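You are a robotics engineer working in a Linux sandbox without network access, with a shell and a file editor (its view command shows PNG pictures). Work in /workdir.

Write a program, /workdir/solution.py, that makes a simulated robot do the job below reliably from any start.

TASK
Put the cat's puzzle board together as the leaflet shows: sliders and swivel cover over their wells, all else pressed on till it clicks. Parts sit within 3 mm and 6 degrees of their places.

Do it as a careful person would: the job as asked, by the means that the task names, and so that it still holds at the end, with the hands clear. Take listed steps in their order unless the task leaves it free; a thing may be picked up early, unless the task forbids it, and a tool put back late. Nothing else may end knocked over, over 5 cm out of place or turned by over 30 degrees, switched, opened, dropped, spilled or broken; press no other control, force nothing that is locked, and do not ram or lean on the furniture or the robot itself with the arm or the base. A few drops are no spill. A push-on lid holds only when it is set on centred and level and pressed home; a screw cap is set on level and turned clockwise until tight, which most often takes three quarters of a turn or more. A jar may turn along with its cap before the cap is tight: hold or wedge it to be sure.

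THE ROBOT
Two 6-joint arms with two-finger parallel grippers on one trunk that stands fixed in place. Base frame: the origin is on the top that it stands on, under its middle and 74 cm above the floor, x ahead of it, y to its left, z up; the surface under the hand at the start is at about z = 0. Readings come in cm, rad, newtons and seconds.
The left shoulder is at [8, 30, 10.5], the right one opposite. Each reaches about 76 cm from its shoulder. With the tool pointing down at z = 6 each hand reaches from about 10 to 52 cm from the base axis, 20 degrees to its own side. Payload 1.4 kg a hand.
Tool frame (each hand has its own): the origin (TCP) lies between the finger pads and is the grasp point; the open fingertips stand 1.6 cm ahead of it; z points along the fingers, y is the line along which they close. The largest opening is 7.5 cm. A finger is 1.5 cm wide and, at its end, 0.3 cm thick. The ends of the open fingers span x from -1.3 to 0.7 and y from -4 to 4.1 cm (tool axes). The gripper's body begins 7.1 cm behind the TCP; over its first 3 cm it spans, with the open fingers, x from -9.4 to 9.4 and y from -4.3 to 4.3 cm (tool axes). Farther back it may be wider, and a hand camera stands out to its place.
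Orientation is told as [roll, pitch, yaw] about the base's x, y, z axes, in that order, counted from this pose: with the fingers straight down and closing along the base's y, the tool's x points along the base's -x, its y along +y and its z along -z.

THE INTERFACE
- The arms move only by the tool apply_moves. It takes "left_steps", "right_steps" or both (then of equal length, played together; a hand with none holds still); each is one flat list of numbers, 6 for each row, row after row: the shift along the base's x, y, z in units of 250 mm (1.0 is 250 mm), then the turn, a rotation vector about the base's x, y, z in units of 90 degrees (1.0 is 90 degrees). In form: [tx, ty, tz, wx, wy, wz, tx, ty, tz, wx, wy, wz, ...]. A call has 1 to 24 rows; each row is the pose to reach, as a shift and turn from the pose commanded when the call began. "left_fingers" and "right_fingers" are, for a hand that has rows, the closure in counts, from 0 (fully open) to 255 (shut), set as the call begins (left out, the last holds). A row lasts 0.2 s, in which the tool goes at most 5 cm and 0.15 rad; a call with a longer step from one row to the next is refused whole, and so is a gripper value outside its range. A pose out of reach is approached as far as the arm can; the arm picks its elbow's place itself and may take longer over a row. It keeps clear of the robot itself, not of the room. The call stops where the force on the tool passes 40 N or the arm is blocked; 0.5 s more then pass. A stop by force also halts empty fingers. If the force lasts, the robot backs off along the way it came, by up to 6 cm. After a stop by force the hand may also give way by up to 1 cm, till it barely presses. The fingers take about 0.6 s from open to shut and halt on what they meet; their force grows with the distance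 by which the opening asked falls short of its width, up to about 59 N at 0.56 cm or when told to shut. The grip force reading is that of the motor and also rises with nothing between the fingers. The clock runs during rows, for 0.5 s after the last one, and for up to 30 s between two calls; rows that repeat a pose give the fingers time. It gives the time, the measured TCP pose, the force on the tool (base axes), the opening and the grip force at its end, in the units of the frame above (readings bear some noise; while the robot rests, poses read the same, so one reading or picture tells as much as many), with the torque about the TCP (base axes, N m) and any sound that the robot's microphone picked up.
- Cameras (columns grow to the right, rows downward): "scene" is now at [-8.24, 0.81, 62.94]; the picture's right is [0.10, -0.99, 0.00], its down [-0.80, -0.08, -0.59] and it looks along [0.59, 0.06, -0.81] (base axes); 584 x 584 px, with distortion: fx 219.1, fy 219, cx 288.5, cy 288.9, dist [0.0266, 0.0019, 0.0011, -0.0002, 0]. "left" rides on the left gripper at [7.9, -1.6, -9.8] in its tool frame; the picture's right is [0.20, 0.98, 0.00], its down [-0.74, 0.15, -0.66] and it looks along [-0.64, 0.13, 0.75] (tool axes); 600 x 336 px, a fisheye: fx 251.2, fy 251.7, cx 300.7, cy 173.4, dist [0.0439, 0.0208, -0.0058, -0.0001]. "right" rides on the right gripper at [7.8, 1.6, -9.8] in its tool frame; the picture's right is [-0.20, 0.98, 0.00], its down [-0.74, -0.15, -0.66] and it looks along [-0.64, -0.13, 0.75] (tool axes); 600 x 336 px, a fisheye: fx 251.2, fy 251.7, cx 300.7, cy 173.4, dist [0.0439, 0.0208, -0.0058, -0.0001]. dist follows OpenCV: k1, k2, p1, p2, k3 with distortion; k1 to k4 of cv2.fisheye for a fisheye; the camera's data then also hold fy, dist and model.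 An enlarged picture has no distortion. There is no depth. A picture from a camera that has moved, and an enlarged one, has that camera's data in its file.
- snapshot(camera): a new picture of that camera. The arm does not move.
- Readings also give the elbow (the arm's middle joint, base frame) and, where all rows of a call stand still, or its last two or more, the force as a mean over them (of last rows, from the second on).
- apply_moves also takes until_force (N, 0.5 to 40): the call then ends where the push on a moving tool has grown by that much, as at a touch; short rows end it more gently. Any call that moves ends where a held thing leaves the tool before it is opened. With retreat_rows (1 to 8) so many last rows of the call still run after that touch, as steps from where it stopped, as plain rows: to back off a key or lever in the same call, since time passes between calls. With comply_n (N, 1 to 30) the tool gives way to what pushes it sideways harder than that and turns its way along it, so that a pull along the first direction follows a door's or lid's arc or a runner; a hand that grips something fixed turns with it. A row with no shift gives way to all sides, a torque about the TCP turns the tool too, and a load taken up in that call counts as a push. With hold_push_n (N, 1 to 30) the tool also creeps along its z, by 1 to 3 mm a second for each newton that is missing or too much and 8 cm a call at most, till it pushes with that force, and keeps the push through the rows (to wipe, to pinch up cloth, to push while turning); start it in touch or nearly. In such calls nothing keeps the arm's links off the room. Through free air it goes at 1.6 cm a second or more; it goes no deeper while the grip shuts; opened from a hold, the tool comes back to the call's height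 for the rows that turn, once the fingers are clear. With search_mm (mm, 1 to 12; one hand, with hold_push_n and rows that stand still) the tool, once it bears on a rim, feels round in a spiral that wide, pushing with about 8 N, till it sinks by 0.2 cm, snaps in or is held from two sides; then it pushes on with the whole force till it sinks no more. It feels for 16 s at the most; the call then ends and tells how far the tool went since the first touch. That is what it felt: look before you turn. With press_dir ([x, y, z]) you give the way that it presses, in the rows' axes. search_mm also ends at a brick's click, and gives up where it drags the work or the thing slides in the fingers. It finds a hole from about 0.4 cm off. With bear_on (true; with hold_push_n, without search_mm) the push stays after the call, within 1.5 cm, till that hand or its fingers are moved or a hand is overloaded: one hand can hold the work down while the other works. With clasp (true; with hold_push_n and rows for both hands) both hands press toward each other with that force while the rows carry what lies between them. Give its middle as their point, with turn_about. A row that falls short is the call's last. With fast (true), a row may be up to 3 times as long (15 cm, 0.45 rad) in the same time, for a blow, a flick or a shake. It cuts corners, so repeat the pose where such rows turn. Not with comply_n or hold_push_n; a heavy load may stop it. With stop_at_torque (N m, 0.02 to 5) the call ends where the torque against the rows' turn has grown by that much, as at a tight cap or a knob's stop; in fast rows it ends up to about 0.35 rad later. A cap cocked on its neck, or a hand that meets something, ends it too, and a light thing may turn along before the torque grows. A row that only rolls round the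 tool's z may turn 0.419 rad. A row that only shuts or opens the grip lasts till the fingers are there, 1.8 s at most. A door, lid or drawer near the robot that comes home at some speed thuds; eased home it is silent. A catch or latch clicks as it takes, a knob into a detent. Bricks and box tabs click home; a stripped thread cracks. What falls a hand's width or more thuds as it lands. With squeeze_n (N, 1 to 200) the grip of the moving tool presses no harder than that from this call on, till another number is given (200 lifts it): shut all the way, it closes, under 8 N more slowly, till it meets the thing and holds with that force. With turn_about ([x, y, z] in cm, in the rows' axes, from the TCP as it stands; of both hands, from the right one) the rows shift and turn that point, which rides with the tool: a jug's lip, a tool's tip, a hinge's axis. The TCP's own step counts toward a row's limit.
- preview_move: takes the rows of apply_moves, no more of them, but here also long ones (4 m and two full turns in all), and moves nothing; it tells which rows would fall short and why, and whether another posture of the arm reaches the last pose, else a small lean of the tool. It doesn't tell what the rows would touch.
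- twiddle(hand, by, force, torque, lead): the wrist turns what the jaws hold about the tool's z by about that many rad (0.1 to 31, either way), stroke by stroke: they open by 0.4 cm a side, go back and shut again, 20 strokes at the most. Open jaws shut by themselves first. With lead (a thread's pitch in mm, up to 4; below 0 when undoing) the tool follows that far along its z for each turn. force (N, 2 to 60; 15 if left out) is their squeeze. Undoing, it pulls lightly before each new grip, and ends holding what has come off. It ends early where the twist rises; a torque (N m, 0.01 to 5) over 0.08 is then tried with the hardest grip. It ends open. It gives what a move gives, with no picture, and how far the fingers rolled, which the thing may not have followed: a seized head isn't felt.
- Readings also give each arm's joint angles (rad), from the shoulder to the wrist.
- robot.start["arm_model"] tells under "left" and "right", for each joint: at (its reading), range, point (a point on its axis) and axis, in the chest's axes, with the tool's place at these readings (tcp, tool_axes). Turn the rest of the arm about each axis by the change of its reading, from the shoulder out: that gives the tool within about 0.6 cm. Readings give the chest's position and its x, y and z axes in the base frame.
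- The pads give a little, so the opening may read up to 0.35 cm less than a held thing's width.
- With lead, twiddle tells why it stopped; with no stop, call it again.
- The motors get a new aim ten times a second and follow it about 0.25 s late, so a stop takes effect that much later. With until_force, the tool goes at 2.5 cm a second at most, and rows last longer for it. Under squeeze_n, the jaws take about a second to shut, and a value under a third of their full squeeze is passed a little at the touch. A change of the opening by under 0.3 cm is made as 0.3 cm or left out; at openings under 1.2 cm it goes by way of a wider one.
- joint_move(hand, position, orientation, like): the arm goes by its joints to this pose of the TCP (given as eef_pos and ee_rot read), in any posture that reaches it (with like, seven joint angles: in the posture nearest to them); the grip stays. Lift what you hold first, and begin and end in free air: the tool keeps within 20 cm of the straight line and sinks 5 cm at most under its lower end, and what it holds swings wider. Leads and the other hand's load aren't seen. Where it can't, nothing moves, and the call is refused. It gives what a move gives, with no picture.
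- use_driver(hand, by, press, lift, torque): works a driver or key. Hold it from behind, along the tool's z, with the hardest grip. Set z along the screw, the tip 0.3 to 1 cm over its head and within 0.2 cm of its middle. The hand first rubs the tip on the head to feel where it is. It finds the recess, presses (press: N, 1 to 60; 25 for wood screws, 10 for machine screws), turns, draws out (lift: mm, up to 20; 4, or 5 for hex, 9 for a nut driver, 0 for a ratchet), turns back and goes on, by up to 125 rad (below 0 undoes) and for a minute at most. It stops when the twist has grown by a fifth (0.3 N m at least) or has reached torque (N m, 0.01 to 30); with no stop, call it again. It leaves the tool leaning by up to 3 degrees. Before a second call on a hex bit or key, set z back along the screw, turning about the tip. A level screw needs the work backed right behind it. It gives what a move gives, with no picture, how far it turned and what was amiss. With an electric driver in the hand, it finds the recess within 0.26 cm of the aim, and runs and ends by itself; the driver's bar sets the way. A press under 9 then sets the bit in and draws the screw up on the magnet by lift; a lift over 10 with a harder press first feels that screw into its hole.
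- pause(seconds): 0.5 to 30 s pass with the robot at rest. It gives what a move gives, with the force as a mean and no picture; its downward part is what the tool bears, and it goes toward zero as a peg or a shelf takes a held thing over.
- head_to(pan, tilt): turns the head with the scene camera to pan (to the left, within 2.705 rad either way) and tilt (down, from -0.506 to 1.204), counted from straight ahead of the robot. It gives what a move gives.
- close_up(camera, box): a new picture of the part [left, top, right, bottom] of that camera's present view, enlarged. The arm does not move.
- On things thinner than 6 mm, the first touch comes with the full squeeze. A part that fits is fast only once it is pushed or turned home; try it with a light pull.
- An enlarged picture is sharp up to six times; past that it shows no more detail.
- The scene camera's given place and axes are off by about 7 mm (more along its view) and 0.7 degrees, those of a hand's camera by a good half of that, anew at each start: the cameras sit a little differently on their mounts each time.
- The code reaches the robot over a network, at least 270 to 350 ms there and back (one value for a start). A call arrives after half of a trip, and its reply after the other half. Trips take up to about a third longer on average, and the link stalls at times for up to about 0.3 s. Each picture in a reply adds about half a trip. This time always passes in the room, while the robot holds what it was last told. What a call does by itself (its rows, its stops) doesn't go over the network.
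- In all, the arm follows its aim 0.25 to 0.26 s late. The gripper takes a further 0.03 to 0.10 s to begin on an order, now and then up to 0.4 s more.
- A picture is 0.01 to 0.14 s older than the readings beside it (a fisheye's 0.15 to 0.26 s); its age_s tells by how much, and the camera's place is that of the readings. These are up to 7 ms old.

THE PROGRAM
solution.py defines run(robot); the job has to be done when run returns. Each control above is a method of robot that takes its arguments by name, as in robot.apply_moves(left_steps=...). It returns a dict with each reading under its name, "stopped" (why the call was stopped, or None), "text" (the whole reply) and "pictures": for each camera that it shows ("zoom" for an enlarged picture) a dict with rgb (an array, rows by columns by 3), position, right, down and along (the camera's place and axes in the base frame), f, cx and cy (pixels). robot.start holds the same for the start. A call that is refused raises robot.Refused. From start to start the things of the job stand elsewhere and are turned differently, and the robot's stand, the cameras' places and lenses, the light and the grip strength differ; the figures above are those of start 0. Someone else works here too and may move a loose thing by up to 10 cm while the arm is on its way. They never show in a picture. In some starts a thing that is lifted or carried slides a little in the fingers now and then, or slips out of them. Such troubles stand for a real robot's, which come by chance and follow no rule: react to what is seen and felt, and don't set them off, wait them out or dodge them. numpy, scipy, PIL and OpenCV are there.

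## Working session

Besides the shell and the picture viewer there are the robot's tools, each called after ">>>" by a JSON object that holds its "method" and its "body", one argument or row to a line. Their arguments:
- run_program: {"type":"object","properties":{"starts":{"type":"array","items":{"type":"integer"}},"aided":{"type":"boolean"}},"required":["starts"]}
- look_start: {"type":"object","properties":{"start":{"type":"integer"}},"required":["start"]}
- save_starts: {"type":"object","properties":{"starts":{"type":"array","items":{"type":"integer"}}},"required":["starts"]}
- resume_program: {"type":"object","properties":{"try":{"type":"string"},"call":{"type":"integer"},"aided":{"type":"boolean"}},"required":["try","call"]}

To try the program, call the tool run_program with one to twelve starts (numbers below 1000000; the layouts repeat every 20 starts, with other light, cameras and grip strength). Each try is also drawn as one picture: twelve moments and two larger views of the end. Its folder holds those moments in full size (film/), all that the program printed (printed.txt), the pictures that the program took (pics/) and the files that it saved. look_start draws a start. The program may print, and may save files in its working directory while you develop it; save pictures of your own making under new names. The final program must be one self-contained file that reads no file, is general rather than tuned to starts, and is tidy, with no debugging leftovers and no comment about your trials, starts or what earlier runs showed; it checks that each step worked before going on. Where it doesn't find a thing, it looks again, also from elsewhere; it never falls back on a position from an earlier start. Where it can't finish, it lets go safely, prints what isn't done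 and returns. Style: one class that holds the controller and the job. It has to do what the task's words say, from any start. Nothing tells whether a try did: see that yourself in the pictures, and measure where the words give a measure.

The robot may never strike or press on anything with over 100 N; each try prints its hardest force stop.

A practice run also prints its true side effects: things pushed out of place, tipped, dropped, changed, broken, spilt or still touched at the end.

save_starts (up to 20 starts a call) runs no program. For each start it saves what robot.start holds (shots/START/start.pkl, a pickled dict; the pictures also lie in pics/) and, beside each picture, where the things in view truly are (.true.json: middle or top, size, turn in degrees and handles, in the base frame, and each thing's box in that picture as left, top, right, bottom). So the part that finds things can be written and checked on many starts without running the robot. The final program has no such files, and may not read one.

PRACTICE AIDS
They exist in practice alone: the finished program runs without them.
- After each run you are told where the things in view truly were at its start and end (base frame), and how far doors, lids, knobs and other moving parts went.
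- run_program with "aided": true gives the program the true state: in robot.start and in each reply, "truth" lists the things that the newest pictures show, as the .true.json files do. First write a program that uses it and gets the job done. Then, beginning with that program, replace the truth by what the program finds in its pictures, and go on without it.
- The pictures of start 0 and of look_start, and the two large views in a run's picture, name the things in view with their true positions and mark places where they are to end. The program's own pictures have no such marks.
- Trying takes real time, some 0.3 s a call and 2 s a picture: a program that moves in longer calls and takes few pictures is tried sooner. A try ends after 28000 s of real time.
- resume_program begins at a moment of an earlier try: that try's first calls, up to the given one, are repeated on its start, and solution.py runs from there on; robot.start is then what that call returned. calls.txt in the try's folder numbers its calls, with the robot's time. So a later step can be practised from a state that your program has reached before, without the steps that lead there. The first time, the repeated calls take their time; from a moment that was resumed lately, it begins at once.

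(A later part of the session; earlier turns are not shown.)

>>> {"method": "run_program", "body": {
  "starts": [42,43,44,45,46,47,48,49]
}}

```text
start 42: the program ran to its end; ended at 1010 s after 520 calls; force stops 0; side effects: none; picture: runs/023_start42/film.png
truly, at the start (base frame, cm): cat puzzle base middle [26.7, 2.9, 2.0], turned -90.0 degrees; green slider middle [20.5, -22.5, 2.3], turned -90.0 degrees; green slider middle [28.5, -22.5, 2.3], turned -90.0 degrees; yellow swivel cover middle [21.4, -30.3, 2.3], turned 162.0 degrees; teal treat pot middle [29.0, 27.5, 3.8], turned -90.0 degrees; yellow treat pot middle [21.2, 43.8, 2.9], turned 44.0 degrees; orange treat pot middle [39.4, 33.7, 2.5], turned -179.0 degrees; purple peg middle [38.7, 40.2, 1.7], turned 76.0 degrees; purple peg middle [28.1, 38.0, 1.7], turned 110.0 degrees; purple peg middle [22.7, 33.9, 1.7], turned -44.0 degrees; red stop block middle [36.0, -21.1, 1.9], turned 31.0 degrees; blue tunnel middle [38.2, -31.6, 3.5], turned -70.0 degrees; black pin cap middle [19.9, -38.0, 1.8], turned -73.0 degrees; slider board middle [29.0, -28.5, 0.4], turned -90.0 degrees; treat pot board middle [29.0, 32.5, 0.4], turned -90.0 degrees; cat puzzle leaflet middle [57.1, -1.9, 13.3], turned -89.0 degrees
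truly, at the end (base frame, cm): cat puzzle base middle [26.6, 2.9, 2.0], turned -90.0 degrees; green slider middle [19.8, 15.7, 3.3], turned 1.0 degrees; green slider middle [19.8, 9.8, 3.3], turned 0.0 degrees; yellow swivel cover middle [19.4, -7.9, 3.3], turned -90.0 degrees; teal treat pot middle [33.9, 15.4, 4.8], turned -106.0 degrees; yellow treat pot middle [33.9, 8.4, 4.2], turned -79.0 degrees; orange treat pot middle [33.8, 1.4, 3.5], turned 131.0 degrees; purple peg middle [27.0, -2.0, 4.4], turned -29.0 degrees; purple peg middle [27.0, 4.9, 4.4], turned 124.0 degrees; purple peg middle [27.0, 12.0, 4.5], turned 148.0 degrees; red stop block middle [19.9, 3.8, 2.9], turned 90.0 degrees; blue tunnel middle [31.8, -8.9, 4.5], turned -90.0 degrees; black pin cap middle [19.4, -10.8, 4.0], turned 46.0 degrees; treat pot board middle [29.3, 32.4, 0.4], turned -90.0 degrees; slider board middle [29.0, -28.5, 0.4], turned -90.0 degrees
the puzzle board is together

start 43: the program ran to its end; ended at 1337 s after 619 calls; force stops 0; side effects: none; picture: runs/023_start43/film.png
truly, at the start (base frame, cm): cat puzzle base middle [36.8, -6.8, 2.0], turned -92.0 degrees; green slider middle [30.5, -32.5, 2.3], turned -90.0 degrees; green slider middle [38.5, -32.5, 2.3], turned -90.0 degrees; yellow swivel cover middle [28.8, -39.6, 2.3], turned -174.0 degrees; teal treat pot middle [39.0, 17.5, 3.8], turned -90.0 degrees; yellow treat pot middle [28.8, 32.3, 3.2], turned 98.0 degrees; orange treat pot middle [37.7, 32.1, 2.5], turned -151.0 degrees; purple peg middle [45.4, 24.6, 1.7], turned 44.0 degrees; purple peg middle [28.4, 22.3, 1.7], turned -124.0 degrees; purple peg middle [45.4, 30.6, 1.7], turned 95.0 degrees; red stop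 block middle [47.0, -32.5, 1.9], turned -90.0 degrees; blue tunnel middle [50.2, -43.5, 3.5], turned -82.0 degrees; black pin cap middle [38.3, -25.3, 1.2], turned 125.0 degrees; treat pot board middle [39.0, 22.5, 0.4], turned -90.0 degrees; slider board middle [39.0, -38.5, 0.4], turned -90.0 degrees; cat puzzle leaflet middle [66.9, -9.9, 13.3], turned -88.0 degrees
truly, at the end (base frame, cm): cat puzzle base middle [36.8, -6.8, 2.0], turned -92.0 degrees; green slider middle [30.5, 6.2, 3.3], turned -2.0 degrees; green slider middle [30.2, 0.1, 3.3], turned -2.0 degrees; yellow swivel cover middle [29.2, -17.4, 3.3], turned -92.0 degrees; teal treat pot middle [44.5, 5.4, 4.8], turned -105.0 degrees; yellow treat pot middle [44.2, -1.6, 4.2], turned 42.0 degrees; orange treat pot middle [43.9, -8.6, 3.5], turned 140.0 degrees; purple peg middle [37.5, 2.2, 4.4], turned -122.0 degrees; purple peg middle [37.2, -4.8, 4.5], turned 156.0 degrees; purple peg middle [37.0, -11.8, 4.4], turned 132.0 degrees; red stop block middle [30.0, -5.8, 2.9], turned -2.0 degrees; blue tunnel middle [41.6, -18.8, 4.5], turned -92.0 degrees; black pin cap middle [29.1, -20.3, 4.0], turned 4.0 degrees; slider board middle [38.9, -38.6, 0.4], turned -90.0 degrees
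slider: the slider isn't where it was
pin cap: the fingers are held up above the pin cap
the puzzle board is together

start 44: the program ran to its end; ended at 1162 s after 592 calls; force stops 0; side effects: none; picture: runs/023_start44/film.png
truly, at the start (base frame, cm): cat puzzle base middle [39.8, 6.7, 2.0], turned -90.0 degrees; green slider middle [30.5, -17.5, 2.3], turned -90.0 degrees; green slider middle [38.5, -17.5, 2.3], turned -90.0 degrees; yellow swivel cover middle [34.5, -35.2, 2.1], turned -115.0 degrees; teal treat pot middle [24.2, 44.6, 2.3], turned -177.0 degrees; yellow treat pot middle [31.0, 32.5, 3.2], turned -90.0 degrees; orange treat pot middle [42.7, 48.4, 2.3], turned 168.0 degrees; purple peg middle [34.6, 44.7, 1.7], turned -161.0 degrees; purple peg middle [50.5, 39.7, 1.8], turned 167.0 degrees; purple peg middle [42.5, 30.8, 1.8], turned -26.0 degrees; red stop block middle [49.3, -22.7, 1.9], turned 154.0 degrees; blue tunnel middle [44.8, -31.4, 3.5], turned -112.0 degrees; black pin cap middle [31.8, -25.2, 1.8], turned -77.0 degrees; slider board middle [39.0, -23.5, 0.4], turned -90.0 degrees; treat pot board middle [39.0, 37.5, 0.4], turned -90.0 degrees
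truly, at the end (base frame, cm): cat puzzle base middle [39.8, 6.7, 2.0], turned -90.0 degrees; green slider middle [32.9, 13.3, 3.3], turned -90.0 degrees; green slider middle [32.9, 19.5, 3.3], turned -90.0 degrees; yellow swivel cover middle [32.7, -4.2, 3.3], turned -90.0 degrees; teal treat pot middle [46.9, 19.3, 4.8], turned 88.0 degrees; yellow treat pot middle [47.0, 12.3, 4.2], turned -127.0 degrees; orange treat pot middle [47.0, 5.3, 3.5], turned 47.0 degrees; purple peg middle [40.2, 8.7, 4.4], turned 130.0 degrees; purple peg middle [40.2, 1.8, 4.4], turned -111.0 degrees; purple peg middle [40.1, 15.7, 4.4], turned 105.0 degrees; red stop block middle [33.0, 7.5, 2.9], turned -90.0 degrees; blue tunnel middle [45.1, -5.0, 4.5], turned -90.0 degrees; black pin cap middle [32.7, -7.1, 4.0], turned -56.0 degrees
pin cap: the pin cap isn't where it was
the puzzle board is together

start 45: the program ran to its end; ended at 1036 s after 530 calls; force stops 0; side effects: none; picture: runs/023_start45/film.png
truly, at the start (base frame, cm): cat puzzle base middle [35.2, -7.7, 2.0], turned -89.0 degrees; green slider middle [30.5, -32.5, 2.3], turned -90.0 degrees; green slider middle [38.5, -32.5, 2.3], turned -90.0 degrees; yellow swivel cover middle [35.6, -41.1, 2.3], turned -23.0 degrees; teal treat pot middle [40.2, 21.6, 3.0], turned 49.0 degrees; yellow treat pot middle [39.8, 30.0, 3.2], turned -122.0 degrees; orange treat pot middle [29.8, 33.7, 2.2], turned 48.0 degrees; purple peg middle [41.0, 14.6, 1.7], turned 43.0 degrees; purple peg middle [48.3, 23.3, 1.8], turned -163.0 degrees; purple peg middle [25.8, 21.8, 1.4], turned -156.0 degrees; red stop block middle [50.3, -31.4, 1.9], turned 51.0 degrees; blue tunnel middle [49.9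, -43.0, 3.5], turned 38.0 degrees; black pin cap middle [43.9, -34.4, 1.8], turned 179.0 degrees; treat pot board middle [39.0, 22.5, 0.4], turned -90.0 degrees; slider board middle [39.0, -38.5, 0.4], turned -90.0 degrees; cat puzzle leaflet middle [66.0, -4.7, 13.3], turned -87.0 degrees
truly, at the end (base frame, cm): cat puzzle base middle [35.2, -7.7, 2.0], turned -89.0 degrees; green slider middle [28.2, 5.0, 3.3], turned 1.0 degrees; green slider middle [28.2, -0.9, 3.3], turned 1.0 degrees; yellow swivel cover middle [28.2, -18.6, 3.3], turned -89.0 degrees; teal treat pot middle [42.2, 5.0, 4.8], turned -98.0 degrees; yellow treat pot middle [42.3, -2.0, 4.2], turned -169.0 degrees; orange treat pot middle [42.4, -9.0, 3.5], turned -76.0 degrees; purple peg middle [35.5, -5.6, 4.4], turned 5.0 degrees; purple peg middle [35.6, -12.7, 4.5], turned 115.0 degrees; purple peg middle [35.4, 1.3, 4.4], turned 153.0 degrees; red stop block middle [28.4, -7.0, 2.9], turned 1.0 degrees; blue tunnel middle [40.6, -19.4, 4.5], turned 91.0 degrees; black pin cap middle [28.2, -21.6, 4.0], turned -165.0 degrees; slider board middle [39.0, -38.5, 0.4], turned -90.0 degrees
the puzzle board is together

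start 46: the program ran to its end; ended at 1161 s after 582 calls; force stops 0; side effects: none; picture: runs/023_start46/film.png
truly, at the start (base frame, cm): cat puzzle base middle [34.9, 3.2, 2.0], turned -90.0 degrees; green slider middle [40.3, -27.8, 2.3], turned 180.0 degrees; green slider middle [33.9, -29.0, 2.3], turned -173.0 degrees; yellow swivel cover middle [27.6, -39.6, 2.1], turned -78.0 degrees; teal treat pot middle [36.6, 31.4, 3.0], turned 163.0 degrees; yellow treat pot middle [25.7, 32.8, 2.9], turned 5.0 degrees; orange treat pot middle [50.2, 42.0, 2.5], turned 76.0 degrees; purple peg middle [46.4, 29.9, 1.7], turned -83.0 degrees; purple peg middle [40.9, 38.3, 1.7], turned 1.0 degrees; purple peg middle [34.1, 38.0, 1.7], turned 102.0 degrees; red stop block middle [51.3, -17.7, 1.7], turned 140.0 degrees; blue tunnel middle [37.2, -38.7, 3.1], turned 102.0 degrees; black pin cap middle [25.8, -30.6, 1.0], turned 82.0 degrees; treat pot board middle [39.0, 32.5, 0.4], turned -90.0 degrees; slider board middle [39.0, -28.5, 0.4], turned -90.0 degrees; cat puzzle leaflet middle [66.5, 1.4, 13.3], turned -87.0 degrees
truly, at the end (base frame, cm): cat puzzle base middle [34.9, 3.2, 2.0], turned -90.0 degrees; green slider middle [28.0, 9.9, 3.3], turned -180.0 degrees; green slider middle [28.1, 16.0, 3.3], turned -90.0 degrees; yellow swivel cover middle [27.7, -7.7, 3.3], turned -90.0 degrees; teal treat pot middle [42.1, 15.7, 4.8], turned 151.0 degrees; yellow treat pot middle [42.1, 8.7, 4.2], turned -116.0 degrees; orange treat pot middle [42.1, 1.7, 3.5], turned 4.0 degrees; purple peg middle [35.3, 12.2, 4.5], turned 14.0 degrees; purple peg middle [35.3, -1.9, 4.5], turned 32.0 degrees; purple peg middle [35.3, 5.2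, 4.4], turned 130.0 degrees; red stop block middle [28.1, 4.0, 2.9], turned -180.0 degrees; blue tunnel middle [40.1, -8.6, 4.5], turned 91.0 degrees; black pin cap middle [27.7, -10.6, 4.0], turned 30.0 degrees
the puzzle board is together

start 47: the program ran to its end; ended at 1031 s after 508 calls; force stops 0; side effects: none; picture: runs/023_start47/film.png
truly, at the start (base frame, cm): cat puzzle base middle [28.1, 12.3, 2.0], turned -87.0 degrees; green slider middle [25.5, -12.5, 2.3], turned -90.0 degrees; green slider middle [33.5, -12.5, 2.3], turned -90.0 degrees; yellow swivel cover middle [32.2, -24.9, 2.3], turned -45.0 degrees; teal treat pot middle [38.7, 39.8, 3.0], turned 152.0 degrees; yellow treat pot middle [26.0, 37.5, 3.2], turned -90.0 degrees; orange treat pot middle [32.2, 49.3, 2.5], turned -115.0 degrees; purple peg middle [45.3, 43.8, 1.7], turned -115.0 degrees; purple peg middle [22.8, 46.8, 1.7], turned -104.0 degrees; purple peg middle [39.2, 50.8, 1.7], turned -109.0 degrees; red stop block middle [46.3, -9.7, 1.9], turned -132.0 degrees; blue tunnel middle [44.9, -23.9, 3.5], turned 47.0 degrees; black pin cap middle [24.6, -28.0, 1.8], turned -111.0 degrees; slider board middle [34.0, -18.5, 0.4], turned -90.0 degrees; treat pot board middle [34.0, 42.5, 0.4], turned -90.0 degrees; cat puzzle leaflet middle [60.7, 9.2, 13.3], turned -90.0 degrees
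truly, at the end (base frame, cm): cat puzzle base middle [28.1, 12.3, 2.0], turned -87.0 degrees; green slider middle [20.7, 24.6, 3.3], turned -87.0 degrees; green slider middle [20.9, 18.7, 3.3], turned -87.0 degrees; yellow swivel cover middle [21.4, 1.1, 3.3], turned -88.0 degrees; teal treat pot middle [34.7, 25.1, 4.8], turned 148.0 degrees; yellow treat pot middle [35.0, 18.1, 4.2], turned -148.0 degrees; orange treat pot middle [35.4, 11.1, 3.5], turned 180.0 degrees; purple peg middle [28.4, 14.3, 4.4], turned 33.0 degrees; purple peg middle [28.0, 21.3, 4.5], turned 25.0 degrees; purple peg middle [28.7, 7.3, 4.5], turned 10.0 degrees; red stop block middle [21.3, 12.7, 2.9], turned -87.0 degrees; blue tunnel middle [33.9, 0.7, 4.5], turned 93.0 degrees; black pin cap middle [21.6, -1.9, 4.0], turned -47.0 degrees; treat pot board middle [34.3, 41.8, 0.4], turned -90.0 degrees
the puzzle board is together

start 48: the program ran to its end; ended at 990 s after 527 calls; force stops 0; side effects: none; picture: runs/023_start48/film.png
truly, at the start (base frame, cm): cat puzzle base middle [33.5, 10.4, 2.0], turned -88.0 degrees; green slider middle [29.6, -28.7, 2.3], turned 172.0 degrees; green slider middle [39.4, -13.9, 2.3], turned -92.0 degrees; yellow swivel cover middle [37.0, -26.8, 2.3], turned 99.0 degrees; teal treat pot middle [39.0, 37.5, 3.8], turned -90.0 degrees; yellow treat pot middle [30.7, 40.7, 3.2], turned 95.0 degrees; orange treat pot middle [50.7, 50.6, 2.5], turned -50.0 degrees; purple peg middle [32.5, 56.4, 1.0], turned -93.0 degrees; purple peg middle [43.8, 55.8, 0.9], turned -89.0 degrees; purple peg middle [35.8, 44.6, 1.7], turned 170.0 degrees; red stop block middle [50.4, -15.8, 1.9], turned -157.0 degrees; blue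 tunnel middle [50.4, -28.9, 3.1], turned 160.0 degrees; black pin cap middle [42.2, -29.1, 1.8], turned 21.0 degrees; slider board middle [39.7, -19.9, 0.4], turned -92.0 degrees; treat pot board middle [39.0, 42.5, 0.4], turned -90.0 degrees
truly, at the end (base frame, cm): cat puzzle base middle [33.5, 10.4, 2.0], turned -88.0 degrees; green slider middle [26.5, 17.0, 3.3], turned -178.0 degrees; green slider middle [26.4, 23.1, 3.3], turned -88.0 degrees; yellow swivel cover middle [26.7, -0.7, 3.3], turned -88.0 degrees; teal treat pot middle [40.4, 23.1, 4.8], turned -119.0 degrees; yellow treat pot middle [40.6, 16.1, 4.2], turned 39.0 degrees; orange treat pot middle [40.8, 9.1, 3.5], turned 11.0 degrees; purple peg middle [34.0, 5.4, 4.5], turned -117.0 degrees; purple peg middle [33.9, 12.4, 4.4], turned -126.0 degrees; purple peg middle [33.7, 19.4, 4.4], turned -1.0 degrees; red stop block middle [26.7, 11.0, 2.9], turned -89.0 degrees; blue tunnel middle [39.1, -1.2, 4.5], turned 92.0 degrees; black pin cap middle [26.8, -3.6, 4.0], turned 81.0 degrees; treat pot board middle [39.1, 42.3, 0.4], turned -90.0 degrees
the puzzle board is together

start 49: the program ran to its end; ended at 1188 s after 586 calls; force stops 0; side effects: none; picture: runs/023_start49/film.png
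truly, at the start (base frame, cm): cat puzzle base middle [37.3, 6.7, 2.0], turned -95.0 degrees; green slider middle [28.0, -24.1, 2.3], turned -107.0 degrees; green slider middle [38.5, -17.5, 2.3], turned -90.0 degrees; yellow swivel cover middle [36.5, -28.0, 2.3], turned -90.0 degrees; teal treat pot middle [37.8, 36.6, 3.0], turned -40.0 degrees; yellow treat pot middle [25.8, 36.6, 2.9], turned -145.0 degrees; orange treat pot middle [47.0, 32.5, 2.5], turned -90.0 degrees; purple peg middle [54.7, 37.0, 1.0], turned -176.0 degrees; purple peg middle [35.0, 46.4, 1.7], turned -17.0 degrees; purple peg middle [42.9, 46.2, 1.7], turned 174.0 degrees; red stop block middle [44.6, -19.8, 1.9], turned 167.0 degrees; blue tunnel middle [51.7, -28.2, 3.1], turned -5.0 degrees; black pin cap middle [41.1, -35.5, 1.0], turned 180.0 degrees; slider board middle [39.0, -23.5, 0.4], turned -90.0 degrees; treat pot board middle [39.0, 37.5, 0.4], turned -90.0 degrees; cat puzzle leaflet middle [66.3, -2.1, 13.3], turned -89.0 degrees
truly, at the end (base frame, cm): cat puzzle base middle [37.3, 6.7, 2.0], turned -95.0 degrees; green slider middle [31.0, 14.2, 3.3], turned -95.0 degrees; green slider middle [31.6, 20.0, 3.3], turned -95.0 degrees; yellow swivel cover middle [29.2, -3.6, 3.3], turned -95.0 degrees; teal treat pot middle [45.5, 18.5, 4.8], turned -118.0 degrees; yellow treat pot middle [44.9, 11.6, 4.2], turned 75.0 degrees; orange treat pot middle [44.3, 4.6, 3.5], turned -139.0 degrees; purple peg middle [38.4, 15.6, 4.4], turned 124.0 degrees; purple peg middle [37.2, 1.7, 4.4], turned 15.0 degrees; purple peg middle [37.8, 8.6, 4.4], turned -131.0 degrees; red stop block middle [30.5, 8.0, 2.9], turned -95.0 degrees; blue tunnel middle [41.5, -5.5, 4.5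], turned -94.0 degrees; black pin cap middle [28.9, -6.5, 4.0], turned -22.0 degrees
the puzzle board is together
```

```bash
cd /workdir && OMP_NUM_THREADS=1 python3 endm.py runs/023_*; cmp solution.py final_v1.py && cmp solution.py runs/023_start49/solution.py && cmp solution.py runs/022_start30/solution.py && echo "same file as tried"; grep -n "#" solution.py | cut -c1-150; cat runs/02[23]_*/printed.txt | sort | uniq -c; for r in runs/02[23]_*; do [ $(wc -l < $r/printed.txt) -gt 1 ] && echo -n "${r##*start} "; done
```

```text
start42 sl [-0.2  0.3] [-0.3  0.1] cover knob [ 0.2 -0.2] others max 1.0 pics after 0
start43 sl [0.7 0.5] [ 1.3 -0.2] cover knob [ 0.2 -0.1] others max 1.0 pics after 0
start44 sl [-0.4  0.4] [ 1.3 -0.6] cover knob [ 0.2 -0.2] others max 0.9 pics after 0
start45 sl [-0.3  0. ] [-1.1 -0.4] cover knob [0.1 0.2] others max 1.0 pics after 0
start46 sl [-0.8  0.6] [ 0.4 -0.5] cover knob [-0.  -0.5] others max 1.2 pics after 0
start47 sl [0.5 0.3] [-0.5 -0.2] cover knob [ 0.1 -0.4] others max 1.1 pics after 0
start48 sl [-1.3  0.4] [-0.6 -0.4] cover knob [ 0.3 -0.2] others max 1.0 pics after 0
start49 sl [-0.1  0.3] [-1.8 -0.5] cover knob [ 0.3 -0.2] others max 0.9 pics after 2
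same file as tried
15:# ---------------------------------------------------------------- poses
94:# ---------------------------------------------------------------- solid models
96:# Kinds of edge. Firm: the outline, a printed ring, the border of a glossy face, a dark hole.
97:# Faint: a step in the shading that is darker inside, lighter inside, or either.
221:# ---------------------------------------------------------------- the things
310:# A part gripped askew by one of these turns comes square to the fingers as they close.
393:# ---------------------------------------------------------------- pictures
395:# Typical white-balanced colours of the parts, from shaded to lit, and of what lies around them.
643:# ---------------------------------------------------------------- arms
657:    limits[0, int(side < 0)] = -1.45 * side  # Turned farther inward, the wrist would meet the trunk.
721:# ---------------------------------------------------------------- searching a picture
942:        # A dark patch tells too little of how the part is turned, so every turn is tried on the edges.
999:# ---------------------------------------------------------------- the controller and the job
1003:# The spread of an arm's errors: its foot's pose, its joints' zeros, its camera's pose on the hand.
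1005:STIFFNESS = np.array([4e4, 4e4, 4e4, 4e3, 4e3, 4e3])  # The joints', in N cm a radian.
1030:    # ---- moving
1153:    # ---- what is in the way
1212:    # ---- seeing
1445:    # ---- planning
1508:        # The hand that has just looked errs alike in seeing and in reaching; the other one goes by the ground.
1513:    # ---- handling
1527:        # One view tells little of a small part's distance, so the part is kept near its known height.
1720:    # ---- the job
      1 peg: the peg can't be set down as it is held
      1 peg: the peg slipped out
      1 pin cap: the fingers are held up above the pin cap
      1 pin cap: the pin cap isn't where it was
      1 slider: the slider isn't down in its seat
      3 slider: the slider isn't where it was
      1 stop block: the stop block isn't where it was
      1 teal pot: the teal pot isn't where it was
      2 teal pot: the teal pot slipped out
     20 the puzzle board is together
      1 yellow pot: the yellow pot has turned in the fingers
31 32 33 34 36 38 39 41 43 44 
```

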